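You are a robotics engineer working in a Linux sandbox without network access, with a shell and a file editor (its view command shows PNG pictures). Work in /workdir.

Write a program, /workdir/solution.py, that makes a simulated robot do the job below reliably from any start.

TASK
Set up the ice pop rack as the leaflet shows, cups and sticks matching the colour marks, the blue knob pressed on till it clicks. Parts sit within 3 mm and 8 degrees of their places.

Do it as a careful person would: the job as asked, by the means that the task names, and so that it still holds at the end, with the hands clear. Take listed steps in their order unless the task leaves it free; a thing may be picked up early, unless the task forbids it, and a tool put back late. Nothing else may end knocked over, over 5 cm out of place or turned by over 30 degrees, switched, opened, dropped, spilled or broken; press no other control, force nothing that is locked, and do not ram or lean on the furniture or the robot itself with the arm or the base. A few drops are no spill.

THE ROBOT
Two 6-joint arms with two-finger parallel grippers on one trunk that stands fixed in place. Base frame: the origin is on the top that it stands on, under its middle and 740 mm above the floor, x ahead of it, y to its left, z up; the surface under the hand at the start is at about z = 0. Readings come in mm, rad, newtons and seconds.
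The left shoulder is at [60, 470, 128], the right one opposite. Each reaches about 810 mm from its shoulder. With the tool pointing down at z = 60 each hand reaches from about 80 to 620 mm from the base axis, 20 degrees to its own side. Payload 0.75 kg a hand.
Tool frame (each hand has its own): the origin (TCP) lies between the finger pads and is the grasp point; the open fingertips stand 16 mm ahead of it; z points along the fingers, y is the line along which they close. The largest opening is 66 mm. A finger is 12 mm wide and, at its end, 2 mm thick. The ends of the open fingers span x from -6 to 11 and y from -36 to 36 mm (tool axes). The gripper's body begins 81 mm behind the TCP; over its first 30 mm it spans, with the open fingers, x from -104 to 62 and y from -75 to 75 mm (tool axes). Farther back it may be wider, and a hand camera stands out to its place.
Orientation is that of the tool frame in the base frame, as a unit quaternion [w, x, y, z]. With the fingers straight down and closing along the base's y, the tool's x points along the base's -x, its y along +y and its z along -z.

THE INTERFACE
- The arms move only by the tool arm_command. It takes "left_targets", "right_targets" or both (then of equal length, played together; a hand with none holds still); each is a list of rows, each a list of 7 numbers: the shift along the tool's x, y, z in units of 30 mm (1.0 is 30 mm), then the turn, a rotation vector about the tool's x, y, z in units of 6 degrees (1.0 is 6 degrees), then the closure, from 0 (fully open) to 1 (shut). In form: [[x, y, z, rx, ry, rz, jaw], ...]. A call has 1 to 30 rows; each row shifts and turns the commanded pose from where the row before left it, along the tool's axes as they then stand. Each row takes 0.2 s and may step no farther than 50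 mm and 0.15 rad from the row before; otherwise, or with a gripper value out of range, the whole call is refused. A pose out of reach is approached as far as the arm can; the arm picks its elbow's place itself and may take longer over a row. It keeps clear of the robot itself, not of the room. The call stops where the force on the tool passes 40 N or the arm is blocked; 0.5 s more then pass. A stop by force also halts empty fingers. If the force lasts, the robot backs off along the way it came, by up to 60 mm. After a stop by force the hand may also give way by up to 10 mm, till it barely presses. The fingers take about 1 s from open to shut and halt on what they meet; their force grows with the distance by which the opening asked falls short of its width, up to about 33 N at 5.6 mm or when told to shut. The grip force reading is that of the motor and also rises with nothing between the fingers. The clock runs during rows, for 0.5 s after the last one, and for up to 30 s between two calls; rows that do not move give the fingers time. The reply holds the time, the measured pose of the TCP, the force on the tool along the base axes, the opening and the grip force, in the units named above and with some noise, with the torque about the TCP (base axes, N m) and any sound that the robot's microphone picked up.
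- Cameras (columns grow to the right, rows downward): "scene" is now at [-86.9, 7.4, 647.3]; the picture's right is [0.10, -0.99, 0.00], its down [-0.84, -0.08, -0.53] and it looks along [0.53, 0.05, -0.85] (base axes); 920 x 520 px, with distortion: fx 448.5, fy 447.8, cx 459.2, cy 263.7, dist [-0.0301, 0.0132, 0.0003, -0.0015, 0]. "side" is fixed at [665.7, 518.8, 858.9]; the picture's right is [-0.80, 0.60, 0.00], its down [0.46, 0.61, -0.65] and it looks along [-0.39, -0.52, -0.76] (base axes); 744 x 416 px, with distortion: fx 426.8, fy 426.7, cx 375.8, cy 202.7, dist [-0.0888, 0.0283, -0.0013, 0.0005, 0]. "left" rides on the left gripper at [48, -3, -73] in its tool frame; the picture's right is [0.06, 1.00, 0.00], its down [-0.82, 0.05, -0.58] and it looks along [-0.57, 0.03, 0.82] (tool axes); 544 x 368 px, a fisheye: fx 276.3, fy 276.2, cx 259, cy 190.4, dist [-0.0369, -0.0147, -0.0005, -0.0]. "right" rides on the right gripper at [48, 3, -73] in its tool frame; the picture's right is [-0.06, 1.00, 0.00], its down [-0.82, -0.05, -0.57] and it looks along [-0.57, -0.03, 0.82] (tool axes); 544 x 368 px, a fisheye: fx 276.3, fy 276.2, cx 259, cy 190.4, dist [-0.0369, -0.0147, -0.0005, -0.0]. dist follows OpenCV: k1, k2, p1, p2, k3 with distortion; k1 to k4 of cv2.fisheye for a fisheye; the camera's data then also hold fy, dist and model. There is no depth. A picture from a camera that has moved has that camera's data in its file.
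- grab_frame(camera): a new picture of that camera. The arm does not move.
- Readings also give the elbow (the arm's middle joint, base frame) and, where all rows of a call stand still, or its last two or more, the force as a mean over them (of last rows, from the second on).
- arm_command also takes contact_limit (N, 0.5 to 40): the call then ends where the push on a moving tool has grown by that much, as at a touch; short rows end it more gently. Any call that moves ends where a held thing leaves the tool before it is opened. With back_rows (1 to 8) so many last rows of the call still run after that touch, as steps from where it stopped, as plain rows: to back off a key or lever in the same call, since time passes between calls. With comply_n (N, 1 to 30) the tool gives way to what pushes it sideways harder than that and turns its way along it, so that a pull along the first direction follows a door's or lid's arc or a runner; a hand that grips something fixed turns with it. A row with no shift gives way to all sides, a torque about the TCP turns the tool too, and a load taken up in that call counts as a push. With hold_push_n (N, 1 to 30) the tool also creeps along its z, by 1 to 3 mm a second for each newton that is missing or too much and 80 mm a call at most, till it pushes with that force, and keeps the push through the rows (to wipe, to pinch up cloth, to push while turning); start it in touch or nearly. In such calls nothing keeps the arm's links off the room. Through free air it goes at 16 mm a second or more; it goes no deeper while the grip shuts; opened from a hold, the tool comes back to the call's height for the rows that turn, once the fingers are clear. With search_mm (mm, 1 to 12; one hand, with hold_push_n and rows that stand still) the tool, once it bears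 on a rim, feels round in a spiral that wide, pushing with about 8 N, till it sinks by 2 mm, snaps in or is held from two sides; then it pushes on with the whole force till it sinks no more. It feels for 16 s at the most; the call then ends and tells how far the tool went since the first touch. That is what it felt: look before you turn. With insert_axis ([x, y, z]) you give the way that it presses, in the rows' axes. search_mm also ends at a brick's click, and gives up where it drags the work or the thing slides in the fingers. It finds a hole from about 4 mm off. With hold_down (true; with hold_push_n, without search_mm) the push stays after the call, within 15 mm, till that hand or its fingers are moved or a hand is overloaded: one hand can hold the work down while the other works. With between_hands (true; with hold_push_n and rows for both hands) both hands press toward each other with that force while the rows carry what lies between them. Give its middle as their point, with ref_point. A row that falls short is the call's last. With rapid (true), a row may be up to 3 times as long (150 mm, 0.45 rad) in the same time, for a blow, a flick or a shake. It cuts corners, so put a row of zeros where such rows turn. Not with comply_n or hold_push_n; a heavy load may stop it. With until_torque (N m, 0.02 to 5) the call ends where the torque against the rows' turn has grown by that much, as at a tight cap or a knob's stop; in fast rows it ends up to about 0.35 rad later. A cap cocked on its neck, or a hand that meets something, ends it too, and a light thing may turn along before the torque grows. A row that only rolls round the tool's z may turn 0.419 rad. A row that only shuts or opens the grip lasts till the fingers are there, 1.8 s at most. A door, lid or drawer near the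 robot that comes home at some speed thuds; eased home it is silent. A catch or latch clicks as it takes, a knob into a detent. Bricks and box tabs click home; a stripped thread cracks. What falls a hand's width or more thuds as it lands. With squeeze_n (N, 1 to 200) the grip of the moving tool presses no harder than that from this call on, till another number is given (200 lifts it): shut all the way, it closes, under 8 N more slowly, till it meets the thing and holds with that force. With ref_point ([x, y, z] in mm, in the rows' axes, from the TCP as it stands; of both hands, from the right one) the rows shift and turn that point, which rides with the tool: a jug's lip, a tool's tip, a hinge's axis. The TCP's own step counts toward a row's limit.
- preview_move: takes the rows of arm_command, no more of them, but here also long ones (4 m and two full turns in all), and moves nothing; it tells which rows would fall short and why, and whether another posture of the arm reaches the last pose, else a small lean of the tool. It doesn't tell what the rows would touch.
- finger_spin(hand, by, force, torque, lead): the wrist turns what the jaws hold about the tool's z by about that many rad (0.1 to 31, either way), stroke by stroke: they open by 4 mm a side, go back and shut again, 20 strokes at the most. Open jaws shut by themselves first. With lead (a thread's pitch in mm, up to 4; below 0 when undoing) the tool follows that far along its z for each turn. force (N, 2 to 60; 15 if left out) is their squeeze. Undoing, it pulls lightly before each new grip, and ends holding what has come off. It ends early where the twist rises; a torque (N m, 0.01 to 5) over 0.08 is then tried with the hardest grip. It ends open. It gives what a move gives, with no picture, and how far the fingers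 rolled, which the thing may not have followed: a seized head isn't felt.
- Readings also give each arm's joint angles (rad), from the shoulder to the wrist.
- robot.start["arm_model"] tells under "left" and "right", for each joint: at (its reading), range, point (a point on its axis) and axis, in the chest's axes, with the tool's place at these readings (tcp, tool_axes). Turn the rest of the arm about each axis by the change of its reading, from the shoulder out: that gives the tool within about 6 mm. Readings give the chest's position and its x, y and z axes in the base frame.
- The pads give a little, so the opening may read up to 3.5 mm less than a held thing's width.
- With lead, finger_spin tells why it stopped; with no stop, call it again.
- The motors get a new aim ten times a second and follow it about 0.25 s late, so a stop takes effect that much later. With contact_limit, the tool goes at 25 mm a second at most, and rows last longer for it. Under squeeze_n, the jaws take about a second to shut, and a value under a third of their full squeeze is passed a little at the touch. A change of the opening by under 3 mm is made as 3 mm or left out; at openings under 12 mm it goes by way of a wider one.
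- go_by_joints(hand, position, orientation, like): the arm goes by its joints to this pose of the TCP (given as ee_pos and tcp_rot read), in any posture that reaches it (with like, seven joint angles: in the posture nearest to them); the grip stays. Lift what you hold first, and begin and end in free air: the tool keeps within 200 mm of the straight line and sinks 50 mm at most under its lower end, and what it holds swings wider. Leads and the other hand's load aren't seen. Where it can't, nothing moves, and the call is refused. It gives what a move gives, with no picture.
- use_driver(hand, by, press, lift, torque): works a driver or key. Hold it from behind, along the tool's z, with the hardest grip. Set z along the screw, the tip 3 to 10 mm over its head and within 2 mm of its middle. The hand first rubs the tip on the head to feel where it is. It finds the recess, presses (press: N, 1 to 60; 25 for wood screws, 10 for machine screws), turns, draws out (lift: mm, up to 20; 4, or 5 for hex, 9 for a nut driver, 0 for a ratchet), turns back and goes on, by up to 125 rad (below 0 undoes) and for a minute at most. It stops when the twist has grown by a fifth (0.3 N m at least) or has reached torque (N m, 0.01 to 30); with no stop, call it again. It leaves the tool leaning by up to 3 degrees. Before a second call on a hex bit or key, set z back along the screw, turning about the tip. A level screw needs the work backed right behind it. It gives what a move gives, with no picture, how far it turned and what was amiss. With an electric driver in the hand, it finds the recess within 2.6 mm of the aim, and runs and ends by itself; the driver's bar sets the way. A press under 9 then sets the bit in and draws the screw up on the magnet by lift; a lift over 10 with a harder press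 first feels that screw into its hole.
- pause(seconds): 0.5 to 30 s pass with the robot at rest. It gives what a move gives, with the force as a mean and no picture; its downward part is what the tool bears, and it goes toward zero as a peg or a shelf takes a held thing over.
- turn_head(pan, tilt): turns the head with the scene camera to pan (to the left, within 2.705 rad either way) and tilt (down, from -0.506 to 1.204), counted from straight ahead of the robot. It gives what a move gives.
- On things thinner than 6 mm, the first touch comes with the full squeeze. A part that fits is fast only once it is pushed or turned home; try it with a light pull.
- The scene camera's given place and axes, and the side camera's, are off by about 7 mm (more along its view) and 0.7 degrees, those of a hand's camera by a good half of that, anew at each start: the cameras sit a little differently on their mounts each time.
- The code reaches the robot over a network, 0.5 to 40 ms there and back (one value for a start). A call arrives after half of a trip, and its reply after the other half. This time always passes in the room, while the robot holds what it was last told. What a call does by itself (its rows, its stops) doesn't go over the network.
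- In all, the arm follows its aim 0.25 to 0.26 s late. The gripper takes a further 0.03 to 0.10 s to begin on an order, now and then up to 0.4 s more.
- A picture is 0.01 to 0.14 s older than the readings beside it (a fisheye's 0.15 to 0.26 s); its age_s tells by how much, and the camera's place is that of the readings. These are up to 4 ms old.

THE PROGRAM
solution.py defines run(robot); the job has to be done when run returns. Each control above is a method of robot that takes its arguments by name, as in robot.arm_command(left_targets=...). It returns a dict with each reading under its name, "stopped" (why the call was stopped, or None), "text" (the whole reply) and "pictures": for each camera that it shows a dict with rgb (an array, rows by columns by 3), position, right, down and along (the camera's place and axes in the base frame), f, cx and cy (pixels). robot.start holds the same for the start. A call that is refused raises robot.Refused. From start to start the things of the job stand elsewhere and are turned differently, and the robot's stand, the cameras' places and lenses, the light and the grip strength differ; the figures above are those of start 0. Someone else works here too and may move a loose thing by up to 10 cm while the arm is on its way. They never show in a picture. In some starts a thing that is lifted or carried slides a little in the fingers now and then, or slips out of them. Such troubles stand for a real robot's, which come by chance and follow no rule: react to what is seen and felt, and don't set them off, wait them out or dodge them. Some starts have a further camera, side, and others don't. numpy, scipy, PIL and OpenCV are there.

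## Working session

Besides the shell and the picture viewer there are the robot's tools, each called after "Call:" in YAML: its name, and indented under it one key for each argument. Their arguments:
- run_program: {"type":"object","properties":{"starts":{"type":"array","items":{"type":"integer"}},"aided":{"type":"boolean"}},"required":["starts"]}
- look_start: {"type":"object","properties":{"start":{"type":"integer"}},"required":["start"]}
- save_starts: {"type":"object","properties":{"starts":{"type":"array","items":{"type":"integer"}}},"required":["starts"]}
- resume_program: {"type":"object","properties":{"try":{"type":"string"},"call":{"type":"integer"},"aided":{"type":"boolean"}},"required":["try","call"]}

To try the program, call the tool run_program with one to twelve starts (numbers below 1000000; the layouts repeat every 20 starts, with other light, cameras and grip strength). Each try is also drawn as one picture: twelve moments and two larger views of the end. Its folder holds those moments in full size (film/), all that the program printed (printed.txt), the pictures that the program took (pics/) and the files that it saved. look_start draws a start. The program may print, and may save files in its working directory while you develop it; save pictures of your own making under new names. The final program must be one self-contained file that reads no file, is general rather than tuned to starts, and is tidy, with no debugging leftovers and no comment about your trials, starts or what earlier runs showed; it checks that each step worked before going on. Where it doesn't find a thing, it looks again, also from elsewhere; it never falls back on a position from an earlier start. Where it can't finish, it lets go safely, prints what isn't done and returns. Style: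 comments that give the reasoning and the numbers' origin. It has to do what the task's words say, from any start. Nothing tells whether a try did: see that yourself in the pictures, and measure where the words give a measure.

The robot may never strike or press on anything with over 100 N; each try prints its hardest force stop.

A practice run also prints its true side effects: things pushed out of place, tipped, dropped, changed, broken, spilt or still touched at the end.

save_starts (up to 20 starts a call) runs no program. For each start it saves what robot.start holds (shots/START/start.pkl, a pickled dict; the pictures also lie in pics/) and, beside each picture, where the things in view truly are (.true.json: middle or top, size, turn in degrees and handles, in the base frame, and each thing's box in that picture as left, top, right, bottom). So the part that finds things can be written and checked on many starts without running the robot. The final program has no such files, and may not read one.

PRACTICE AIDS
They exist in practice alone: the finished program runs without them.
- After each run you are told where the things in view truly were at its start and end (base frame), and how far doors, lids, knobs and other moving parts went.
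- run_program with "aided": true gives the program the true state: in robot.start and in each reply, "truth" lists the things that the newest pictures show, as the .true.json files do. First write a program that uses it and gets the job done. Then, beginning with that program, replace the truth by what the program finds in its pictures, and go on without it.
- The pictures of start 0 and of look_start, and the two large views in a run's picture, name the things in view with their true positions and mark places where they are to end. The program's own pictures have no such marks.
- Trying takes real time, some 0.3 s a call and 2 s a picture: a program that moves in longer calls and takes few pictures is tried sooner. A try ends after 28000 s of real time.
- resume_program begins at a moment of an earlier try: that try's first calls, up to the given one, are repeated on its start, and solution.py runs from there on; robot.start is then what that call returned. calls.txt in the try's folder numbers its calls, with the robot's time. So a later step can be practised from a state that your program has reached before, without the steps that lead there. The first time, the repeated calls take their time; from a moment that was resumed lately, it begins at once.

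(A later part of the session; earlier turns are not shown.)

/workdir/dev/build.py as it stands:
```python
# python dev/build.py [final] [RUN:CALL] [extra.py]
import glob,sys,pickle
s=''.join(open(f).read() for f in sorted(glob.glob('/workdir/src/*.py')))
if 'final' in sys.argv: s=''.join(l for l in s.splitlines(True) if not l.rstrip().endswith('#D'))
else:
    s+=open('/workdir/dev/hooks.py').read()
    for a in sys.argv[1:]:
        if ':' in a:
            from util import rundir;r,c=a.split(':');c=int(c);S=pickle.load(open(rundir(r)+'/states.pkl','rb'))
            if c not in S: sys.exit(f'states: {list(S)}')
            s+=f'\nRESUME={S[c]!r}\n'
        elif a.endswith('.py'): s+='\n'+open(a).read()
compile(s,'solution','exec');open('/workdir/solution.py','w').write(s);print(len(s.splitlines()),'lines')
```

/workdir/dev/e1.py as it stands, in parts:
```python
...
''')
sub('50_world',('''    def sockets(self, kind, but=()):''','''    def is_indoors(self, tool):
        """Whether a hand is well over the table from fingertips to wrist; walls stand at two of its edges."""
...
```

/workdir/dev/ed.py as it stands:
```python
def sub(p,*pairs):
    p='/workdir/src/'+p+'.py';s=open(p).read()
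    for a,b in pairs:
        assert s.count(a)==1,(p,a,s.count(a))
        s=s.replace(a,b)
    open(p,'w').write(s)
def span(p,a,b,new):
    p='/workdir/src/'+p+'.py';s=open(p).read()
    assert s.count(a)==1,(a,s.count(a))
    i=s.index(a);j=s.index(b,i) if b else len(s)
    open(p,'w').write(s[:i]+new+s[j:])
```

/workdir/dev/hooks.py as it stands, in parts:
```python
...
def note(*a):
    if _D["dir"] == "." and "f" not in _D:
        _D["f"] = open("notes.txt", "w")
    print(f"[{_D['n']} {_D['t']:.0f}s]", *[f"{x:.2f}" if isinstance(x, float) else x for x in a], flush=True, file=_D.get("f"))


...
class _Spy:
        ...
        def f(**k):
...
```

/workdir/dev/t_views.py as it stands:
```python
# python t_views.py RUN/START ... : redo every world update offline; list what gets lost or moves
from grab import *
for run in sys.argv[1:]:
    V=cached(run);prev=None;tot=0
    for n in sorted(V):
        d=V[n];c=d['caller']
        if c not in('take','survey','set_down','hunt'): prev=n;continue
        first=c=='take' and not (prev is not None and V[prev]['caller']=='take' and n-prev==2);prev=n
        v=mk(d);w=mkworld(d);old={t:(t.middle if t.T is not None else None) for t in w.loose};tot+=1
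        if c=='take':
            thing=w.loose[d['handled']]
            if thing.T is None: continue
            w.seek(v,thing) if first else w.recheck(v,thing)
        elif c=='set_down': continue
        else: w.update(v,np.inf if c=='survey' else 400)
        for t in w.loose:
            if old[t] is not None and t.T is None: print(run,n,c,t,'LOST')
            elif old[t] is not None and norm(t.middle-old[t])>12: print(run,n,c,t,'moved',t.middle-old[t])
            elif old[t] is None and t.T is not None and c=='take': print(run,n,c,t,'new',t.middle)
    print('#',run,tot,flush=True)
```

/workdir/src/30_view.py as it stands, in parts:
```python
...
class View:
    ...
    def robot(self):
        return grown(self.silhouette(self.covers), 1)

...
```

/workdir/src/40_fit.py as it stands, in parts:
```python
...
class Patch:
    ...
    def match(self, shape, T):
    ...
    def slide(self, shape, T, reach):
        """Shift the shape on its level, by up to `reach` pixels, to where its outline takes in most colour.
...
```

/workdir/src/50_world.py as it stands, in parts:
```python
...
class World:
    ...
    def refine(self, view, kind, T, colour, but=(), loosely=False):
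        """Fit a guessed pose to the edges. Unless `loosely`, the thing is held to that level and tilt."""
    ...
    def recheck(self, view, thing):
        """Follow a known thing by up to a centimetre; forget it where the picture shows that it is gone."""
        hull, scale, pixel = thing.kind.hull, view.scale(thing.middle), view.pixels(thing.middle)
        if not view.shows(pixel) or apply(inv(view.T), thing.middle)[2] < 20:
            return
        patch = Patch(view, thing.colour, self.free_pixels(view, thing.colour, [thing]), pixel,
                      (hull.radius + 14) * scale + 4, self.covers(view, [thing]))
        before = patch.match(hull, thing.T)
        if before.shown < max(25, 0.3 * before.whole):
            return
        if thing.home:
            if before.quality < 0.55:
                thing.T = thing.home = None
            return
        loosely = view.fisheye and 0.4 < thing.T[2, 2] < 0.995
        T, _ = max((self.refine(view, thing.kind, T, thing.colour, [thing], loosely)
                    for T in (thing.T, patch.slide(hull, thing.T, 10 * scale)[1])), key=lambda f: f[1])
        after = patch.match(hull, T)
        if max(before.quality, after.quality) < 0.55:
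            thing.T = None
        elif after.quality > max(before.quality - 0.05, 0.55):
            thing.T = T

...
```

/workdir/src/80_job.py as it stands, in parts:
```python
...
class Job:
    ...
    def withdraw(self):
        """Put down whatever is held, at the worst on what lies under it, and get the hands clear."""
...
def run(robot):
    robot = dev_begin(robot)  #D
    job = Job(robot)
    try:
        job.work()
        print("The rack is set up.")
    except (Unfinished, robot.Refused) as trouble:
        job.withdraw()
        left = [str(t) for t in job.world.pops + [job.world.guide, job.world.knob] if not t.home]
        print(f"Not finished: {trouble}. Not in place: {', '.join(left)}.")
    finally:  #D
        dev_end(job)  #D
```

View /tmp/a.png

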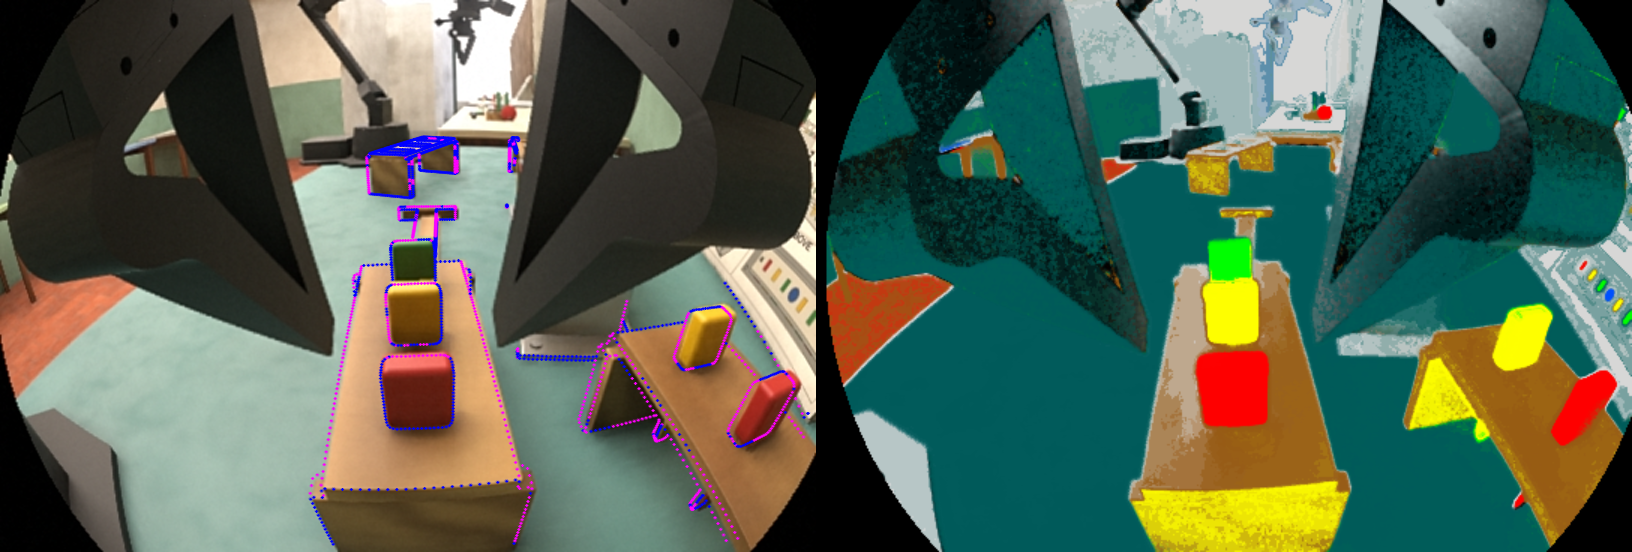

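```bash
cd /workdir; cat > dev/_e.py <<'EOF'
from ed import *
sub('50_world',("""        T, _ = max((self.refine(view, thing.kind, T, thing.colour, [thing], loosely)
                    for T in (thing.T, patch.slide(hull, thing.T, 10 * scale)[1])), key=lambda f: f[1])
        after = patch.match(hull, T)
        if max(before.quality, after.quality) < 0.55:
            thing.T = None
        elif after.quality > max(before.quality - 0.05, 0.55):
""","""        T, share = max((self.refine(view, thing.kind, T, thing.colour, [thing], loosely)
                        for T in (thing.T, patch.slide(hull, thing.T, 10 * scale)[1])), key=lambda f: f[1])
        # Edges that fit well make up for a colour that shade or glare has spoilt.
        after, least = patch.match(hull, T), min(0.55, 1.15 - share)
        note("rc", thing, before.quality, after.quality, share) if max(before.quality, after.quality) < 0.55 else 0  #D
        if max(before.quality, after.quality) < least:
            thing.T = None
        elif after.quality > max(before.quality - 0.05, least):
"""))
EOF
dev/py _e.py
R="16/20 16/21 16/23 16/24 16/26 16/29 16/30 16/32 16/33 16/35 16/37 16/38"; R2="19/40 19/41 19/42 19/43 19/44 19/45 19/47 19/51 19/54 19/56 19/58 19/59"
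(dev/py t_views.py $R > /tmp/v16.txt 2>&1 &) ; time dev/py t_views.py $R2 > /tmp/v19.txt 2>&1; sleep 15; grep -v '^#' /tmp/v1*.txt | cut -c1-150; tail -1 /tmp/v16.txt
```

```text
/tmp/v16.txt:[0 0s] rc the knob 0.00 0.00 0.01
/tmp/v16.txt:16/30 267 take the knob LOST
/tmp/v19.txt:19/40 646 survey the red stick moved [15.01 -7.   42.12]
/tmp/v19.txt:[0 0s] rc the green stick 0.52 0.52 0.57
/tmp/v19.txt:19/44 406 take the green stick LOST
/tmp/v19.txt:19/45 196 take the guide new [233.79 -29.22  18.18]
/tmp/v19.txt:[0 0s] rc the stick rest 0.49 0.49 0.54
/tmp/v19.txt:19/45 285 take the stick rest LOST
/tmp/v19.txt:19/45 322 take the stick rest new [ 270.47 -286.33   30.75]
# 16/38 37
real	1m28.503s
user	1m27.267s
sys	0m0.429s
```

```bash
cd /workdir; cat > dev/_e.py <<'EOF'
from ed import *
sub('50_world',("min(0.55, 1.15 - share)","np.clip(1 - share, 0.4, 0.55)"),
("""        note("rc", thing, before.quality, after.quality, share) if max(before.quality, after.quality) < 0.55 else 0  #D
""",""))
sub('80_job',("""    except (Unfinished, robot.Refused) as trouble:
        job.withdraw()
""","""    except Exception as trouble:   # whatever it is, nothing may be left hanging in a hand
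        note("FAILED", _tb.format_exc())  #D
        job.withdraw()
"""))
EOF
dev/py _e.py; dev/py t_views.py 19/43 19/44 19/45 16/30;  dev/py t_survey.py 0 1 2 3 4 5 6 7 8 9 10 11 12 13 14 15 16 17 18 19 | cut -c1-220
```

```text
# 19/43 38
# 19/44 32
19/45 196 take the guide new [233.79 -29.22  18.18]
19/45 322 take the stick rest new [ 270.47 -286.33   30.75]
# 19/45 33
16/30 267 take the knob LOST
# 16/30 38
0 ; rygygr ; [324. -55.] ; -0.5 ; leaf ; [514. -89.] ; -5 ; table ; -740.0 ; 590.0 ; -35.0 ; 760.0 ; 0.7+4.2s
1 ; rygygr ; [378. -49.] ; -0.3 ; leaf ; [555. -29.] ; 5 ; table ; -975.0 ; 650.0 ; -70.0 ; 970.0 ; 0.7+4.2s ; off red ice pop stick [24. -7. 26.] yaw -4 tilt 90/0
2 ; rygygr ; [399. -40.] ; 0.5 ; leaf ; [605. -21.] ; -8 ; table ; -735.0 ; 675.0 ; -50.0 ; 850.0 ; 0.6+4.4s ; MISS yellow ice pop stick [480.0, -240.0, 48.0] ; off green ice pop cup [22. 16. -0.] yaw 3 tilt 0/0 ; off ye
3 ; rygygr ; [372.  37.] ; -0.6 ; leaf ; [535.  50.] ; 4 ; table ; -675.0 ; 780.0 ; -85.0 ; 815.0 ; 0.7+4.3s ; off red ice pop stick [-11. -19.   2.] yaw 0 tilt 0/0 ; MISS green ice pop stick [521.0, -304.0, 48.0] ; MISS
4 ; rygygr ; [324.   6.] ; 0.1 ; leaf ; [503. -14.] ; -8 ; table ; -685.0 ; 720.0 ; -115.0 ; 775.0 ; 0.7+4.7s
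5 ; rygygr ; [371. -42.] ; -0.2 ; leaf ; [564. -85.] ; -6 ; table ; -705.0 ; 640.0 ; -60.0 ; 795.0 ; 0.6+4.4s ; off yellow ice pop stick [-14.  19.   0.] yaw -3 tilt 0/0 ; off green ice pop cup [ 0. -3. -0.] yaw 13 tilt 
6 ; rygygr ; [391. -40.] ; 0.3 ; leaf ; [571.  55.] ; -11 ; table ; -735.0 ; 660.0 ; -55.0 ; 805.0 ; 0.6+4.3s ; off red ice pop cup [17. 13. -0.] yaw -11 tilt 0/0 ; MISS red ice pop stick [449.0, -316.0, 48.0] ; MISS loc
7 ; rygygr ; [ 329. -100.] ; -0.2 ; leaf ; [ 504. -122.] ; 3 ; table ; -800.0 ; 595.0 ; -120.0 ; 780.0 ; 0.6+3.9s
8 ; rygygr ; [371. -49.] ; -0.0 ; leaf ; [553. -49.] ; 6 ; table ; -750.0 ; 645.0 ; -75.0 ; 815.0 ; 0.7+4.9s ; MISS yellow ice pop cup [448.0, 422.0, 37.0]
9 ; rygygr ; [386. -52.] ; 0.5 ; leaf ; [ 528. -139.] ; -6 ; table ; -760.0 ; 625.0 ; -60.0 ; 840.0 ; 0.7+4.7s
10 ; rygygr ; [370. -43.] ; 0.4 ; leaf ; [472.  12.] ; 0 ; table ; -740.0 ; 655.0 ; -80.0 ; 810.0 ; 0.7+4.4s
11 ; rygygr ; [370. -52.] ; -0.5 ; leaf ; [ 530. -121.] ; -2 ; table ; -755.0 ; 640.0 ; -80.0 ; 775.0 ; 0.7+5.0s
12 ; rygygr ; [388. -50.] ; -0.2 ; leaf ; [559.  30.] ; -5 ; table ; -750.0 ; 635.0 ; -60.0 ; 840.0 ; 0.7+4.4s ; MISS red ice pop stick [506.0, -330.0, 48.0]
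13 ; rygygr ; [ 383. -149.] ; -0.3 ; leaf ; [ 555. -233.] ; -2 ; table ; -840.0 ; 535.0 ; -60.0 ; 835.0 ; 0.6+4.5s
14 ; rygygr ; [331.  50.] ; -0.6 ; leaf ; [516.  63.] ; 7 ; table ; -640.0 ; 755.0 ; -95.0 ; 775.0 ; 0.6+4.3s
15 ; rygygr ; [384.  59.] ; -0.1 ; leaf ; [581.  79.] ; 4 ; table ; -635.0 ; 825.0 ; -65.0 ; 820.0 ; 0.6+4.5s ; MISS red ice pop stick [506.0, -261.0, 48.0]
16 ; rygygr ; [393.  42.] ; -0.7 ; leaf ; [582.  71.] ; 10 ; table ; -660.0 ; 745.0 ; -60.0 ; 845.0 ; 0.7+4.8s ; MISS yellow ice pop stick [540.0, -176.0, 48.0] ; off yellow ice pop cup [24. -3.  0.] yaw -8 tilt 0/0 ; MI
17 ; rygygr ; [311.  -1.] ; 0.2 ; leaf ; [499.  65.] ; 9 ; table ; -685.0 ; 690.0 ; -95.0 ; 745.0 ; 0.6+4.5s ; off red ice pop cup [-22.  -4.  -0.] yaw 3 tilt 0/0 ; off yellow ice pop cup [-22.  -6.  -0.] yaw -1 tilt 0/0
18 ; rygygr ; [385.  51.] ; -0.4 ; leaf ; [555.  68.] ; 0 ; table ; -650.0 ; 765.0 ; -15.0 ; 835.0 ; 0.7+4.4s
19 ; rygygr ; [381.  12.] ; 0.8 ; leaf ; [569. -45.] ; -1 ; table ; -675.0 ; 715.0 ; -60.0 ; 825.0 ; 0.6+4.5s
```

```bash
cd /workdir
python dev/build.py
```

```text
2180 lines
```

Call:
run_program:
  starts: [60,63,66,68,69,70,72,73,75,76,77,78]

```text
start 60: the program ran to its end; ended at 841 s after 650 calls; force stops 0; side effects: none; picture: runs/022_start60/film.png
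truly, at the start (base frame, mm): red ice pop cup middle [451.0, 313.0, 37.0], turned -137.0 degrees; red ice pop stick middle [272.0, -384.0, 48.0], turned -85.0 degrees; yellow ice pop cup middle [302.0, 429.0, 37.0], turned -114.0 degrees; yellow ice pop stick middle [386.0, -274.0, 48.0], turned -74.0 degrees; green ice pop cup middle [188.0, 78.0, 37.0], turned -176.0 degrees; green ice pop stick middle [264.0, -280.0, 48.0], turned -85.0 degrees; yellow ice pop cup middle [441.0, 155.0, 37.0], turned -13.0 degrees; yellow ice pop stick middle [268.0, -332.0, 48.0], turned -85.0 degrees; green ice pop cup middle [75.0, 130.0, 37.0], turned 174.0 degrees; green ice pop stick middle [415.0, -374.0, 48.0], turned -74.0 degrees; red ice pop cup middle [426.0, -13.0, 37.0], turned 140.0 degrees; red ice pop stick middle [401.0, -324.0, 48.0], turned -74.0 degrees; stick guide middle [174.0, -119.0, 18.0], turned -91.0 degrees; lock knob middle [406.0, -128.0, 13.0], turned -142.0 degrees; stick rest middle [268.0, -332.0, 31.0], turned -85.0 degrees; cup rest middle [335.0, 255.0, 33.0], turned -90.0 degrees
truly, at the end (base frame, mm): red ice pop cup middle [329.0, 59.0, 49.0], turned 90.0 degrees; red ice pop stick middle [329.0, -157.0, 80.0], turned -90.0 degrees; yellow ice pop cup middle [330.0, 20.0, 49.0], turned 90.0 degrees; yellow ice pop stick middle [329.0, 22.0, 80.0], turned -90.0 degrees; green ice pop cup middle [329.0, -121.0, 49.0], turned 90.0 degrees; green ice pop stick middle [329.0, -16.0, 80.0], turned -90.0 degrees; yellow ice pop cup middle [330.0, -82.0, 49.0], turned -89.0 degrees; yellow ice pop stick middle [330.0, -81.0, 80.0], turned -89.0 degrees; green ice pop cup middle [331.0, -19.0, 49.0], turned 90.0 degrees; green ice pop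 stick middle [329.0, -119.0, 80.0], turned -90.0 degrees; red ice pop cup middle [330.0, -159.0, 49.0], turned 90.0 degrees; red ice pop stick middle [330.0, 59.0, 80.0], turned -89.0 degrees; stick guide middle [330.0, -49.0, 90.0], turned -90.0 degrees; lock knob middle [330.0, -50.0, 108.0], turned 107.0 degrees; stick rest middle [269.0, -332.0, 31.0], turned -86.0 degrees; stick rest middle [402.0, -323.0, 31.0], turned -74.0 degrees
The rack is set up.

start 63: the program ran to its end; ended at 873 s after 623 calls; force stops 0; side effects: none; picture: runs/022_start63/film.png
truly, at the start (base frame, mm): red ice pop cup middle [195.0, 329.0, 37.0], turned 173.0 degrees; red ice pop stick middle [253.0, -317.0, 48.0], turned -111.0 degrees; yellow ice pop cup middle [153.0, 166.0, 37.0], turned -55.0 degrees; yellow ice pop stick middle [548.0, -204.0, 48.0], turned -105.0 degrees; green ice pop cup middle [485.0, 44.0, 37.0], turned -133.0 degrees; green ice pop stick middle [290.0, -220.0, 48.0], turned -111.0 degrees; yellow ice pop cup middle [454.0, 241.0, 13.0], turned 36.0 degrees; yellow ice pop stick middle [272.0, -269.0, 48.0], turned -111.0 degrees; green ice pop cup middle [475.0, 361.0, 37.0], turned 72.0 degrees; green ice pop stick middle [521.0, -304.0, 48.0], turned -105.0 degrees; red ice pop cup middle [52.0, 151.0, 37.0], turned -28.0 degrees; red ice pop stick middle [534.0, -254.0, 48.0], turned -105.0 degrees; stick guide middle [274.0, 15.0, 18.0], turned -89.0 degrees; lock knob middle [417.0, -162.0, 13.0], turned -159.0 degrees; stick rest middle [272.0, -269.0, 31.0], turned -111.0 degrees; wooden rest middle [274.0, 15.0, 7.0], turned -89.0 degrees
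truly, at the end (base frame, mm): red ice pop cup middle [380.0, 158.0, 49.0], turned 90.0 degrees; red ice pop stick middle [380.0, -60.0, 80.0], turned -90.0 degrees; yellow ice pop cup middle [380.0, 18.0, 49.0], turned -90.0 degrees; yellow ice pop stick middle [381.0, 119.0, 80.0], turned -90.0 degrees; green ice pop cup middle [380.0, -20.0, 49.0], turned -90.0 degrees; green ice pop stick middle [380.0, 81.0, 80.0], turned -89.0 degrees; yellow ice pop cup middle [380.0, 120.0, 49.0], turned 90.0 degrees; yellow ice pop stick middle [380.0, 17.0, 80.0], turned -90.0 degrees; green ice pop cup middle [380.0, 81.0, 49.0], turned -90.0 degrees; green ice pop stick middle [381.0, -22.0, 80.0], turned -90.0 degrees; red ice pop cup middle [380.0, -57.0, 49.0], turned 90.0 degrees; red ice pop stick middle [380.0, 158.0, 80.0], turned -89.0 degrees; stick guide middle [381.0, 49.0, 90.0], turned -90.0 degrees; lock knob middle [380.0, 50.0, 108.0], turned -137.0 degrees; cup rest middle [270.0, 355.0, 33.0], turned -90.0 degrees; cup rest middle [385.0, 355.0, 33.0], turned -90.0 degrees
The rack is set up.

start 66: the program ran to its end; ended at 642 s after 432 calls; force stops 0; side effects: none; picture: runs/022_start66/film.png
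truly, at the start (base frame, mm): red ice pop cup middle [526.0, 404.0, 37.0], turned 178.0 degrees; red ice pop stick middle [232.0, -337.0, 48.0], turned -114.0 degrees; yellow ice pop cup middle [145.0, 314.0, 37.0], turned -122.0 degrees; yellow ice pop stick middle [465.0, -266.0, 48.0], turned -107.0 degrees; green ice pop cup middle [463.0, -133.0, 37.0], turned 7.0 degrees; green ice pop stick middle [275.0, -243.0, 48.0], turned -114.0 degrees; yellow ice pop cup middle [72.0, 136.0, 37.0], turned -35.0 degrees; yellow ice pop stick middle [253.0, -290.0, 48.0], turned -114.0 degrees; green ice pop cup middle [464.0, 3.0, 37.0], turned 144.0 degrees; green ice pop stick middle [434.0, -366.0, 48.0], turned -107.0 degrees; red ice pop cup middle [204.0, 394.0, 37.0], turned -113.0 degrees; red ice pop stick middle [449.0, -316.0, 48.0], turned -107.0 degrees; stick guide middle [243.0, -5.0, 18.0], turned -81.0 degrees; lock knob middle [565.0, -378.0, 13.0], turned 30.0 degrees; stick rest middle [253.0, -290.0, 31.0], turned -114.0 degrees; cup rest middle [385.0, 255.0, 33.0], turned -90.0 degrees
truly, at the end (base frame, mm): red ice pop cup middle [380.0, 58.0, 49.0], turned 90.0 degrees; red ice pop stick middle [380.0, -159.0, 80.0], turned -89.0 degrees; yellow ice pop cup middle [379.0, 19.0, 49.0], turned 90.0 degrees; yellow ice pop stick middle [381.0, 19.0, 80.0], turned -88.0 degrees; green ice pop cup middle [380.0, -120.0, 49.0], turned 90.0 degrees; green ice pop stick middle [381.0, -19.0, 80.0], turned -90.0 degrees; yellow ice pop cup middle [379.0, -82.0, 49.0], turned -91.0 degrees; yellow ice pop stick middle [381.0, -83.0, 80.0], turned -90.0 degrees; green ice pop cup middle [380.0, -18.0, 49.0], turned 89.0 degrees; green ice pop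 stick middle [380.0, -120.0, 80.0], turned -90.0 degrees; red ice pop cup middle [381.0, -159.0, 49.0], turned -90.0 degrees; red ice pop stick middle [380.0, 57.0, 80.0], turned -89.0 degrees; stick guide middle [381.0, -50.0, 90.0], turned -90.0 degrees; lock knob middle [380.0, -50.0, 108.0], turned 75.0 degrees; stick rest middle [253.0, -290.0, 31.0], turned -114.0 degrees; cup rest middle [270.0, 255.0, 33.0], turned -90.0 degrees
The rack is set up.

start 68: the program ran to its end; ended at 687 s after 505 calls; force stops 0; side effects: none; picture: runs/022_start68/film.png
truly, at the start (base frame, mm): red ice pop cup middle [473.0, -94.0, 37.0], turned 21.0 degrees; red ice pop stick middle [252.0, -416.0, 48.0], turned -98.0 degrees; yellow ice pop cup middle [448.0, 422.0, 37.0], turned 152.0 degrees; yellow ice pop stick middle [409.0, -306.0, 48.0], turned -75.0 degrees; green ice pop cup middle [156.0, 131.0, 37.0], turned -44.0 degrees; green ice pop stick middle [266.0, -313.0, 48.0], turned -98.0 degrees; yellow ice pop cup middle [478.0, 212.0, 37.0], turned 1.0 degrees; yellow ice pop stick middle [259.0, -364.0, 48.0], turned -98.0 degrees; green ice pop cup middle [367.0, 435.0, 37.0], turned 44.0 degrees; green ice pop stick middle [437.0, -407.0, 48.0], turned -75.0 degrees; red ice pop cup middle [75.0, 241.0, 37.0], turned -98.0 degrees; red ice pop stick middle [423.0, -356.0, 48.0], turned -75.0 degrees; stick guide middle [250.0, -71.0, 18.0], turned -93.0 degrees; lock knob middle [118.0, -79.0, 13.0], turned -13.0 degrees; stick rest middle [423.0, -356.0, 31.0], turned -75.0 degrees; stick rest middle [259.0, -364.0, 31.0], turned -98.0 degrees
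truly, at the end (base frame, mm): red ice pop cup middle [380.0, -159.0, 49.0], turned 90.0 degrees; red ice pop stick middle [379.0, -158.0, 80.0], turned -90.0 degrees; yellow ice pop cup middle [381.0, 20.0, 49.0], turned 90.0 degrees; yellow ice pop stick middle [379.0, 21.0, 80.0], turned -91.0 degrees; green ice pop cup middle [379.0, -120.0, 49.0], turned -90.0 degrees; green ice pop stick middle [379.0, -17.0, 80.0], turned -90.0 degrees; yellow ice pop cup middle [380.0, -83.0, 49.0], turned -90.0 degrees; yellow ice pop stick middle [380.0, -82.0, 80.0], turned -90.0 degrees; green ice pop cup middle [379.0, -19.0, 49.0], turned -90.0 degrees; green ice pop stick middle [379.0, -120.0, 80.0], turned 90.0 degrees; red ice pop cup middle [380.0, 58.0, 49.0], turned -91.0 degrees; red ice pop stick middle [380.0, 58.0, 80.0], turned 90.0 degrees; stick guide middle [380.0, -49.0, 90.0], turned -90.0 degrees; lock knob middle [380.0, -50.0, 108.0], turned -59.0 degrees; stick rest middle [259.0, -364.0, 31.0], turned -98.0 degrees; stick rest middle [423.0, -356.0, 31.0], turned -75.0 degrees
The rack is set up.

start 69: the program ran to its end; ended at 628 s after 447 calls; force stops 0; side effects: none; picture: runs/022_start69/film.png
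truly, at the start (base frame, mm): red ice pop cup middle [83.0, 85.0, 37.0], turned 33.0 degrees; red ice pop stick middle [239.0, -385.0, 48.0], turned -89.0 degrees; yellow ice pop cup middle [155.0, 364.0, 37.0], turned 123.0 degrees; yellow ice pop stick middle [433.0, -297.0, 48.0], turned -91.0 degrees; green ice pop cup middle [152.0, -94.0, 37.0], turned 174.0 degrees; green ice pop stick middle [237.0, -281.0, 48.0], turned -89.0 degrees; yellow ice pop cup middle [478.0, 397.0, 37.0], turned 152.0 degrees; yellow ice pop stick middle [238.0, -333.0, 48.0], turned -89.0 degrees; green ice pop cup middle [191.0, 204.0, 37.0], turned -1.0 degrees; green ice pop stick middle [431.0, -401.0, 48.0], turned -91.0 degrees; red ice pop cup middle [458.0, -62.0, 37.0], turned 109.0 degrees; red ice pop stick middle [432.0, -349.0, 48.0], turned -91.0 degrees; stick guide middle [267.0, -6.0, 18.0], turned -90.0 degrees; lock knob middle [494.0, -465.0, 13.0], turned 60.0 degrees; cup rest middle [385.0, 255.0, 33.0], turned -90.0 degrees; cup rest middle [270.0, 255.0, 33.0], turned -90.0 degrees
truly, at the end (base frame, mm): red ice pop cup middle [379.0, 58.0, 49.0], turned -90.0 degrees; red ice pop stick middle [380.0, -159.0, 80.0], turned -90.0 degrees; yellow ice pop cup middle [381.0, -82.0, 49.0], turned -90.0 degrees; yellow ice pop stick middle [381.0, 19.0, 80.0], turned -92.0 degrees; green ice pop cup middle [379.0, -121.0, 49.0], turned -90.0 degrees; green ice pop stick middle [380.0, -19.0, 80.0], turned -90.0 degrees; yellow ice pop cup middle [380.0, 20.0, 49.0], turned 90.0 degrees; yellow ice pop stick middle [381.0, -83.0, 80.0], turned -93.0 degrees; green ice pop cup middle [380.0, -18.0, 49.0], turned -90.0 degrees; green ice pop stick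 middle [380.0, -121.0, 80.0], turned -90.0 degrees; red ice pop cup middle [380.0, -159.0, 49.0], turned -90.0 degrees; red ice pop stick middle [381.0, 57.0, 80.0], turned -90.0 degrees; stick guide middle [380.0, -51.0, 90.0], turned -90.0 degrees; lock knob middle [380.0, -50.0, 108.0], turned 109.0 degrees; stick rest middle [238.0, -330.0, 31.0], turned -89.0 degrees; cup rest middle [270.0, 255.0, 33.0], turned -90.0 degrees
The rack is set up.

start 70: the program ran to its end; ended at 741 s after 530 calls; force stops 0; side effects: none; picture: runs/022_start70/film.png
truly, at the start (base frame, mm): red ice pop cup middle [445.0, 105.0, 37.0], turned 2.0 degrees; red ice pop stick middle [257.0, -421.0, 48.0], turned -81.0 degrees; yellow ice pop cup middle [117.0, 100.0, 37.0], turned -116.0 degrees; yellow ice pop stick middle [426.0, -296.0, 48.0], turned -118.0 degrees; green ice pop cup middle [560.0, 307.0, 37.0], turned -30.0 degrees; green ice pop stick middle [240.0, -318.0, 48.0], turned -81.0 degrees; yellow ice pop cup middle [226.0, 433.0, 37.0], turned -138.0 degrees; yellow ice pop stick middle [249.0, -369.0, 48.0], turned -81.0 degrees; green ice pop cup middle [486.0, 330.0, 37.0], turned 47.0 degrees; green ice pop stick middle [378.0, -388.0, 48.0], turned -118.0 degrees; red ice pop cup middle [94.0, 211.0, 37.0], turned -132.0 degrees; red ice pop stick middle [402.0, -342.0, 48.0], turned -118.0 degrees; stick guide middle [272.0, -91.0, 18.0], turned -93.0 degrees; lock knob middle [117.0, -50.0, 13.0], turned 2.0 degrees; wooden rest middle [272.0, -91.0, 7.0], turned -93.0 degrees; cup rest middle [385.0, 255.0, 33.0], turned -90.0 degrees
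truly, at the end (base frame, mm): red ice pop cup middle [379.0, -158.0, 49.0], turned -90.0 degrees; red ice pop stick middle [379.0, -158.0, 80.0], turned -90.0 degrees; yellow ice pop cup middle [381.0, -82.0, 49.0], turned -90.0 degrees; yellow ice pop stick middle [380.0, 21.0, 80.0], turned -90.0 degrees; green ice pop cup middle [380.0, -120.0, 49.0], turned -90.0 degrees; green ice pop stick middle [381.0, -17.0, 80.0], turned -90.0 degrees; yellow ice pop cup middle [380.0, 20.0, 49.0], turned 90.0 degrees; yellow ice pop stick middle [381.0, -81.0, 80.0], turned -90.0 degrees; green ice pop cup middle [380.0, -18.0, 49.0], turned -91.0 degrees; green ice pop stick middle [380.0, -120.0, 80.0], turned -90.0 degrees; red ice pop cup middle [379.0, 58.0, 49.0], turned -90.0 degrees; red ice pop stick middle [381.0, 59.0, 80.0], turned -89.0 degrees; stick guide middle [380.0, -49.0, 90.0], turned -90.0 degrees; lock knob middle [380.0, -50.0, 108.0], turned -43.0 degrees; stick rest middle [263.0, -361.0, 31.0], turned -72.0 degrees; stick rest middle [400.0, -342.0, 31.0], turned -118.0 degrees
The rack is set up.

start 72: the program ran to its end; ended at 671 s after 501 calls; force stops 0; side effects: none; picture: runs/022_start72/film.png
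truly, at the start (base frame, mm): red ice pop cup middle [370.0, 289.0, 41.0], turned -90.0 degrees; red ice pop stick middle [273.0, -406.0, 48.0], turned -96.0 degrees; yellow ice pop cup middle [65.0, 259.0, 37.0], turned 11.0 degrees; yellow ice pop stick middle [530.0, -284.0, 48.0], turned -118.0 degrees; green ice pop cup middle [479.0, 245.0, 37.0], turned -22.0 degrees; green ice pop stick middle [285.0, -303.0, 48.0], turned -96.0 degrees; yellow ice pop cup middle [480.0, 60.0, 37.0], turned 140.0 degrees; yellow ice pop stick middle [279.0, -354.0, 48.0], turned -96.0 degrees; green ice pop cup middle [251.0, 114.0, 37.0], turned -168.0 degrees; green ice pop stick middle [481.0, -376.0, 48.0], turned -118.0 degrees; red ice pop cup middle [181.0, 144.0, 37.0], turned 126.0 degrees; red ice pop stick middle [505.0, -330.0, 48.0], turned -118.0 degrees; stick guide middle [275.0, -94.0, 18.0], turned -93.0 degrees; lock knob middle [103.0, -193.0, 13.0], turned 73.0 degrees; stick rest middle [279.0, -354.0, 31.0], turned -96.0 degrees; stick rest middle [505.0, -330.0, 31.0], turned -118.0 degrees
truly, at the end (base frame, mm): red ice pop cup middle [380.0, 58.0, 49.0], turned -90.0 degrees; red ice pop stick middle [379.0, -159.0, 80.0], turned -90.0 degrees; yellow ice pop cup middle [381.0, 19.0, 49.0], turned 90.0 degrees; yellow ice pop stick middle [379.0, 20.0, 80.0], turned -90.0 degrees; green ice pop cup middle [379.0, -17.0, 49.0], turned -90.0 degrees; green ice pop stick middle [379.0, -18.0, 80.0], turned -88.0 degrees; yellow ice pop cup middle [380.0, -83.0, 49.0], turned 91.0 degrees; yellow ice pop stick middle [380.0, -83.0, 80.0], turned -90.0 degrees; green ice pop cup middle [380.0, -119.0, 49.0], turned -90.0 degrees; green ice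 pop stick middle [379.0, -121.0, 80.0], turned -90.0 degrees; red ice pop cup middle [380.0, -158.0, 49.0], turned 91.0 degrees; red ice pop stick middle [379.0, 57.0, 80.0], turned -87.0 degrees; stick guide middle [379.0, -51.0, 90.0], turned -90.0 degrees; lock knob middle [380.0, -50.0, 108.0], turned 28.0 degrees; stick rest middle [279.0, -354.0, 31.0], turned -96.0 degrees; cup rest middle [270.0, 255.0, 33.0], turned -90.0 degrees
The rack is set up.

start 73: the program ran to its end; ended at 715 s after 503 calls; force stops 0; side effects: none; picture: runs/022_start73/film.png
truly, at the start (base frame, mm): red ice pop cup middle [460.0, -166.0, 37.0], turned 76.0 degrees; red ice pop stick middle [246.0, -496.0, 48.0], turned -113.0 degrees; yellow ice pop cup middle [287.0, 185.0, 41.0], turned -95.0 degrees; yellow ice pop stick middle [468.0, -432.0, 48.0], turned -94.0 degrees; green ice pop cup middle [132.0, 87.0, 37.0], turned -82.0 degrees; green ice pop stick middle [287.0, -401.0, 48.0], turned -113.0 degrees; yellow ice pop cup middle [136.0, 250.0, 37.0], turned 120.0 degrees; yellow ice pop stick middle [267.0, -448.0, 48.0], turned -113.0 degrees; green ice pop cup middle [81.0, -69.0, 37.0], turned 99.0 degrees; green ice pop stick middle [461.0, -536.0, 48.0], turned -94.0 degrees; red ice pop cup middle [482.0, 27.0, 37.0], turned -142.0 degrees; red ice pop stick middle [464.0, -484.0, 48.0], turned -94.0 degrees; stick guide middle [278.0, -169.0, 18.0], turned -93.0 degrees; lock knob middle [196.0, -226.0, 13.0], turned -176.0 degrees; stick rest middle [267.0, -448.0, 31.0], turned -113.0 degrees; wooden rest middle [278.0, -169.0, 7.0], turned -93.0 degrees
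truly, at the end (base frame, mm): red ice pop cup middle [380.0, -258.0, 49.0], turned 88.0 degrees; red ice pop stick middle [379.0, -257.0, 80.0], turned -90.0 degrees; yellow ice pop cup middle [379.0, -182.0, 49.0], turned -90.0 degrees; yellow ice pop stick middle [380.0, -78.0, 80.0], turned -90.0 degrees; green ice pop cup middle [379.0, -119.0, 49.0], turned -90.0 degrees; green ice pop stick middle [380.0, -118.0, 80.0], turned -90.0 degrees; yellow ice pop cup middle [381.0, -80.0, 49.0], turned -90.0 degrees; yellow ice pop stick middle [380.0, -181.0, 80.0], turned -91.0 degrees; green ice pop cup middle [379.0, -221.0, 49.0], turned 90.0 degrees; green ice pop stick middle [379.0, -219.0, 80.0], turned 90.0 degrees; red ice pop cup middle [379.0, -42.0, 49.0], turned -90.0 degrees; red ice pop stick middle [380.0, -42.0, 80.0], turned -90.0 degrees; stick guide middle [379.0, -149.0, 90.0], turned -90.0 degrees; lock knob middle [380.0, -150.0, 108.0], turned 164.0 degrees; stick rest middle [267.0, -448.0, 31.0], turned -113.0 degrees; stick rest middle [464.0, -484.0, 31.0], turned -94.0 degrees
The rack is set up.

start 75: the program ran to its end; ended at 721 s after 516 calls; force stops 0; side effects: none; picture: runs/022_start75/film.png
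truly, at the start (base frame, mm): red ice pop cup middle [464.0, 271.0, 37.0], turned 169.0 degrees; red ice pop stick middle [311.0, -310.0, 48.0], turned -91.0 degrees; yellow ice pop cup middle [74.0, 309.0, 37.0], turned -21.0 degrees; yellow ice pop stick middle [501.0, -209.0, 48.0], turned -84.0 degrees; green ice pop cup middle [128.0, 91.0, 37.0], turned 85.0 degrees; green ice pop stick middle [313.0, -206.0, 48.0], turned -91.0 degrees; yellow ice pop cup middle [103.0, 161.0, 37.0], turned 39.0 degrees; yellow ice pop stick middle [312.0, -258.0, 48.0], turned -91.0 degrees; green ice pop cup middle [472.0, 198.0, 37.0], turned 59.0 degrees; green ice pop stick middle [511.0, -313.0, 48.0], turned -84.0 degrees; red ice pop cup middle [143.0, 256.0, 37.0], turned -96.0 degrees; red ice pop stick middle [506.0, -261.0, 48.0], turned -84.0 degrees; stick guide middle [266.0, 31.0, 18.0], turned -89.0 degrees; lock knob middle [172.0, -239.0, 13.0], turned 107.0 degrees; stick rest middle [312.0, -258.0, 31.0], turned -91.0 degrees; stick rest middle [506.0, -261.0, 31.0], turned -84.0 degrees
truly, at the end (base frame, mm): red ice pop cup middle [379.0, 158.0, 49.0], turned 90.0 degrees; red ice pop stick middle [378.0, -60.0, 80.0], turned -90.0 degrees; yellow ice pop cup middle [380.0, 121.0, 49.0], turned -90.0 degrees; yellow ice pop stick middle [379.0, 119.0, 80.0], turned -90.0 degrees; green ice pop cup middle [380.0, -21.0, 49.0], turned 90.0 degrees; green ice pop stick middle [380.0, 80.0, 80.0], turned -90.0 degrees; yellow ice pop cup middle [381.0, 18.0, 49.0], turned -90.0 degrees; yellow ice pop stick middle [380.0, 17.0, 80.0], turned -89.0 degrees; green ice pop cup middle [380.0, 83.0, 49.0], turned 90.0 degrees; green ice pop stick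 middle [380.0, -21.0, 80.0], turned -90.0 degrees; red ice pop cup middle [381.0, -58.0, 49.0], turned 90.0 degrees; red ice pop stick middle [380.0, 156.0, 80.0], turned -90.0 degrees; stick guide middle [379.0, 49.0, 90.0], turned -90.0 degrees; lock knob middle [380.0, 50.0, 108.0], turned 151.0 degrees; cup rest middle [270.0, 355.0, 33.0], turned -90.0 degrees; cup rest middle [385.0, 355.0, 33.0], turned -90.0 degrees
The rack is set up.

start 76: the program ran to its end; ended at 851 s after 619 calls; force stops 0; side effects: none; picture: runs/022_start76/film.png
truly, at the start (base frame, mm): red ice pop cup middle [483.0, 229.0, 37.0], turned -80.0 degrees; red ice pop stick middle [227.0, -319.0, 48.0], turned -91.0 degrees; yellow ice pop cup middle [166.0, 257.0, 37.0], turned 28.0 degrees; yellow ice pop stick middle [540.0, -176.0, 48.0], turned -87.0 degrees; green ice pop cup middle [465.0, -77.0, 37.0], turned -169.0 degrees; green ice pop stick middle [229.0, -215.0, 48.0], turned -91.0 degrees; yellow ice pop cup middle [489.0, 329.0, 37.0], turned -2.0 degrees; yellow ice pop stick middle [228.0, -267.0, 48.0], turned -91.0 degrees; green ice pop cup middle [469.0, 481.0, 37.0], turned 113.0 degrees; green ice pop stick middle [546.0, -280.0, 48.0], turned -87.0 degrees; red ice pop cup middle [154.0, 161.0, 37.0], turned -116.0 degrees; red ice pop stick middle [543.0, -228.0, 48.0], turned -87.0 degrees; stick guide middle [255.0, 50.0, 18.0], turned -90.0 degrees; lock knob middle [320.0, -32.0, 13.0], turned 8.0 degrees; cup rest middle [270.0, 355.0, 33.0], turned -90.0 degrees; stick rest middle [228.0, -267.0, 31.0], turned -91.0 degrees
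truly, at the end (base frame, mm): red ice pop cup middle [380.0, 158.0, 49.0], turned -90.0 degrees; red ice pop stick middle [382.0, -58.0, 80.0], turned -91.0 degrees; yellow ice pop cup middle [381.0, 18.0, 49.0], turned -90.0 degrees; yellow ice pop stick middle [381.0, 120.0, 80.0], turned -90.0 degrees; green ice pop cup middle [381.0, -20.0, 49.0], turned -90.0 degrees; green ice pop stick middle [381.0, 81.0, 80.0], turned -90.0 degrees; yellow ice pop cup middle [380.0, 121.0, 49.0], turned -90.0 degrees; yellow ice pop stick middle [380.0, 17.0, 80.0], turned -89.0 degrees; green ice pop cup middle [380.0, 82.0, 49.0], turned 90.0 degrees; green ice pop stick middle [381.0, -20.0, 80.0], turned -90.0 degrees; red ice pop cup middle [381.0, -59.0, 49.0], turned -91.0 degrees; red ice pop stick middle [380.0, 157.0, 80.0], turned -90.0 degrees; stick guide middle [381.0, 49.0, 90.0], turned -90.0 degrees; lock knob middle [380.0, 50.0, 108.0], turned -37.0 degrees; cup rest middle [270.0, 355.0, 33.0], turned -90.0 degrees; cup rest middle [385.0, 355.0, 33.0], turned -90.0 degrees
The rack is set up.

start 77: the program ran to its end; ended at 693 s after 505 calls; force stops 0; side effects: none; picture: runs/022_start77/film.png
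truly, at the start (base frame, mm): red ice pop cup middle [411.0, 294.0, 37.0], turned 11.0 degrees; red ice pop stick middle [233.0, -321.0, 48.0], turned -79.0 degrees; yellow ice pop cup middle [408.0, 478.0, 37.0], turned 152.0 degrees; yellow ice pop stick middle [365.0, -237.0, 48.0], turned -97.0 degrees; green ice pop cup middle [426.0, -73.0, 37.0], turned -102.0 degrees; green ice pop stick middle [213.0, -219.0, 48.0], turned -79.0 degrees; yellow ice pop cup middle [92.0, 102.0, 37.0], turned -141.0 degrees; yellow ice pop stick middle [223.0, -270.0, 48.0], turned -79.0 degrees; green ice pop cup middle [448.0, 373.0, 37.0], turned 122.0 degrees; green ice pop stick middle [352.0, -340.0, 48.0], turned -97.0 degrees; red ice pop cup middle [92.0, 234.0, 37.0], turned -69.0 degrees; red ice pop stick middle [359.0, -289.0, 48.0], turned -97.0 degrees; stick guide middle [217.0, -4.0, 18.0], turned -84.0 degrees; lock knob middle [133.0, -92.0, 13.0], turned 12.0 degrees; stick rest middle [359.0, -289.0, 31.0], turned -97.0 degrees; stick rest middle [223.0, -270.0, 31.0], turned -79.0 degrees
truly, at the end (base frame, mm): red ice pop cup middle [331.0, 108.0, 49.0], turned -91.0 degrees; red ice pop stick middle [330.0, -108.0, 80.0], turned -90.0 degrees; yellow ice pop cup middle [329.0, 71.0, 49.0], turned 90.0 degrees; yellow ice pop stick middle [330.0, 71.0, 80.0], turned -91.0 degrees; green ice pop cup middle [330.0, -71.0, 49.0], turned -90.0 degrees; green ice pop stick middle [330.0, 34.0, 80.0], turned -90.0 degrees; yellow ice pop cup middle [331.0, -33.0, 49.0], turned -90.0 degrees; yellow ice pop stick middle [331.0, -31.0, 80.0], turned -90.0 degrees; green ice pop cup middle [330.0, 31.0, 49.0], turned 89.0 degrees; green ice pop stick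 middle [331.0, -68.0, 80.0], turned -90.0 degrees; red ice pop cup middle [331.0, -109.0, 49.0], turned 90.0 degrees; red ice pop stick middle [330.0, 108.0, 80.0], turned -90.0 degrees; stick guide middle [331.0, 1.0, 90.0], turned -90.0 degrees; lock knob middle [330.0, 0.0, 108.0], turned -9.0 degrees; cup rest middle [220.0, 305.0, 33.0], turned -90.0 degrees; cup rest middle [335.0, 305.0, 33.0], turned -90.0 degrees
The rack is set up.

start 78: the program ran to its end; ended at 851 s after 639 calls; force stops 0; side effects: none; picture: runs/022_start78/film.png
truly, at the start (base frame, mm): red ice pop cup middle [479.0, 366.0, 37.0], turned -19.0 degrees; red ice pop stick middle [326.0, -325.0, 48.0], turned -78.0 degrees; yellow ice pop cup middle [127.0, 155.0, 37.0], turned -27.0 degrees; yellow ice pop stick middle [429.0, -214.0, 48.0], turned -89.0 degrees; green ice pop cup middle [261.0, 509.0, 37.0], turned 83.0 degrees; green ice pop stick middle [305.0, -223.0, 48.0], turned -78.0 degrees; yellow ice pop cup middle [506.0, 138.0, 37.0], turned 108.0 degrees; yellow ice pop stick middle [315.0, -274.0, 48.0], turned -78.0 degrees; green ice pop cup middle [149.0, 281.0, 37.0], turned 172.0 degrees; green ice pop stick middle [430.0, -318.0, 48.0], turned -89.0 degrees; red ice pop cup middle [413.0, 234.0, 38.0], turned 96.0 degrees; red ice pop stick middle [429.0, -266.0, 48.0], turned -89.0 degrees; stick guide middle [251.0, 67.0, 18.0], turned -91.0 degrees; lock knob middle [165.0, -213.0, 13.0], turned -177.0 degrees; stick rest middle [315.0, -274.0, 31.0], turned -78.0 degrees; wooden rest middle [251.0, 67.0, 7.0], turned -91.0 degrees
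truly, at the end (base frame, mm): red ice pop cup middle [380.0, 158.0, 49.0], turned -90.0 degrees; red ice pop stick middle [380.0, -58.0, 80.0], turned -90.0 degrees; yellow ice pop cup middle [380.0, 120.0, 49.0], turned -90.0 degrees; yellow ice pop stick middle [381.0, 120.0, 80.0], turned -95.0 degrees; green ice pop cup middle [381.0, 81.0, 49.0], turned -90.0 degrees; green ice pop stick middle [381.0, 82.0, 80.0], turned -92.0 degrees; yellow ice pop cup middle [380.0, 18.0, 49.0], turned 91.0 degrees; yellow ice pop stick middle [382.0, 18.0, 80.0], turned -89.0 degrees; green ice pop cup middle [381.0, -21.0, 49.0], turned -90.0 degrees; green ice pop stick middle [382.0, -19.0, 80.0], turned -90.0 degrees; red ice pop cup middle [380.0, -57.0, 49.0], turned -90.0 degrees; red ice pop stick middle [381.0, 158.0, 80.0], turned -86.0 degrees; stick guide middle [381.0, 50.0, 90.0], turned -90.0 degrees; lock knob middle [380.0, 50.0, 108.0], turned -131.0 degrees; cup rest middle [270.0, 355.0, 33.0], turned -90.0 degrees; cup rest middle [385.0, 355.0, 33.0], turned -90.0 degrees
The rack is set up.
```

```bash
cd /workdir; python dev/t_trouble.py 22 | cut -c1-220
```

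```text
# 022_start60 15 stages 11 held back [650 841s]
   [297 450s] the red stick [ 395.88 -325. 48. ] 108 [('right', 24, 20, 0.9)]
          held back 5 times
   [403 564s] the yellow stick [ 381.43 -270.74 48.25] 70 [('right', 24, 10, 0.6)]
          held back 3 times
# 022_start63 17 stages 4 held back [623 873s]
   [64 132s] the yellow cup [151.24 39.73 11.15] 70 [('right', 52, -40, 4.9)]
          held back 3 times
# 022_start66 16 stages 0 held back [432 642s]
   [44 92s] the yellow cup [147.85 312.39 37. ] 70 [('left', 52, -10, 1.6)]
        [58 117s] stop stopped in row 3 (left hand): the held thing left the tool; the commanded pose is now the measured one
        [58 117s] SLIPPED [380.89 20.22 168.43]
   [62 126s] the yellow cup [381.19 15.9 49. ] 70 [('left', 52, 10, 2.8)]
          NOT TAKEN: check the yellow cup [-0.9 -0.55 1. ] 1.30 -0.64 0.38
# 022_start68 14 stages 5 held back [505 687s]
# 022_start69 15 stages 0 held back [447 628s]
   [218 341s] the knob [ 490.84 -466.85 13. ] 0 [('right', 26, 10, 0.1)]
        [222 347s] near lost ['the knob']
          NOT TAKEN: seen off by [-1.46 0.91 -0.11 -0.19 -0.02 0. ]
# 022_start70 16 stages 1 held back [530 741s]
   [168 270s] the green cup [190.27 -0.89 35.81] -70 [('right', 52, 0, 1.0)]
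        [171 280s] hover [190.61 -2.06 36.88] tilt 1 lost ['the knob']
        [173 282s] near [190.55 -2.84 36.9 ] tilt 1 lost ['the knob']
   [196 310s] the red cup [445.07 107.88 37. ] -108 [('left', 52, 0, 0.1), ('right', 52, 0, 1.0)]
        [199 319s] hover [445. 108.18 39.46] tilt 0 lost ['the knob']
        [201 321s] near [445.98 108.79 38.73] tilt 2 lost ['the knob']
   [217 346s] the red cup [188.81 -0.42 35.78] -108 [('right', 52, 0, 1.0)]
        [220 355s] hover [189.24 -0.49 36.83] tilt 0 lost ['the knob']
        [222 357s] near [189.17 -1.9 36.13] tilt 1 lost ['the knob']
   [443 632s] the yellow stick [ 252.05 -366.6 47.99] -32 [('right', 24, 10, 0.3)]
        [445 636s] hover [ 250.74 -367.43 49.25] tilt 0 lost ['the stick rest']
        [447 638s] near [ 250.98 -367.23 48.83] tilt 1 lost ['the stick rest']
   [471 666s] the green stick [ 379.58 -385.64 48.53] -70 [('right', 24, 10, 0.3)]
        [473 670s] hover [ 378.63 -385.59 49.47] tilt 0 lost ['the stick rest']
        [475 672s] near [ 378.5 -385.58 49.72] tilt 0 lost ['the stick rest']
   [497 699s] the red stick [ 261.08 -418.17 47.95] -108 [('right', 24, 10, 0.3)]
        [499 702s] hover [ 258.65 -417.3 48.72] tilt 0 lost ['the stick rest']
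        [501 704s] near [ 259.19 -417.8 48.85] tilt 0 lost ['the stick rest']
# 022_start72 14 stages 3 held back [501 671s]
# 022_start73 16 stages 4 held back [503 714s]
   [212 334s] the guide [ 281.57 -169.27 18. ] 0 [('right', 56, 10, 1.5)]
        [222 350s] stop stopped in row 6 (right hand): the held thing left the tool; the commanded pose is now the measured one
        [222 350s] SLIPPED [ 280.95 -167.5 61.92]
# 022_start75 16 stages 0 held back [516 721s]
# 022_start76 18 stages 8 held back [619 851s]
   [104 170s] the yellow cup [172.3 256.69 37. ] -32 [('left', 52, -10, 1.6)]
          NOT TAKEN: seen off by [ -1.46 -6.13 -66.7 177.37 0.14 0.15]
   [106 175s] the yellow cup [177.4 257.7 44.31] -32 [('left', 22, 140, 8.1), ('right', 32, -50, 4.6), ('left', 52, 10, 1.5)]
          NOT TAKEN: seen off by [ 0.12 -6.42 -67.24 -177.05 -0.19 -0.26]
   [428 620s] the green stick [ 234.58 -215.28 48.24] 32 [('right', 24, 30, 4.2)]
          held back 3 times
# 022_start77 15 stages 2 held back [505 693s]
   [221 339s] the knob [135.91 -95.29 13. ] 0 [('left', 26, 10, 0.0)]
          NOT TAKEN: seen off by [-1.22 0.11 2.65 -0.32 0.04 -0. ] | seen off by [-0.11 -0.56 -1. 0.16 -0.03 -0. ] | at grasp [ 1.82 -0.56 5.42 -0.1 -0.1 0.02]
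# 022_start78 16 stages 5 held back [639 851s]
```

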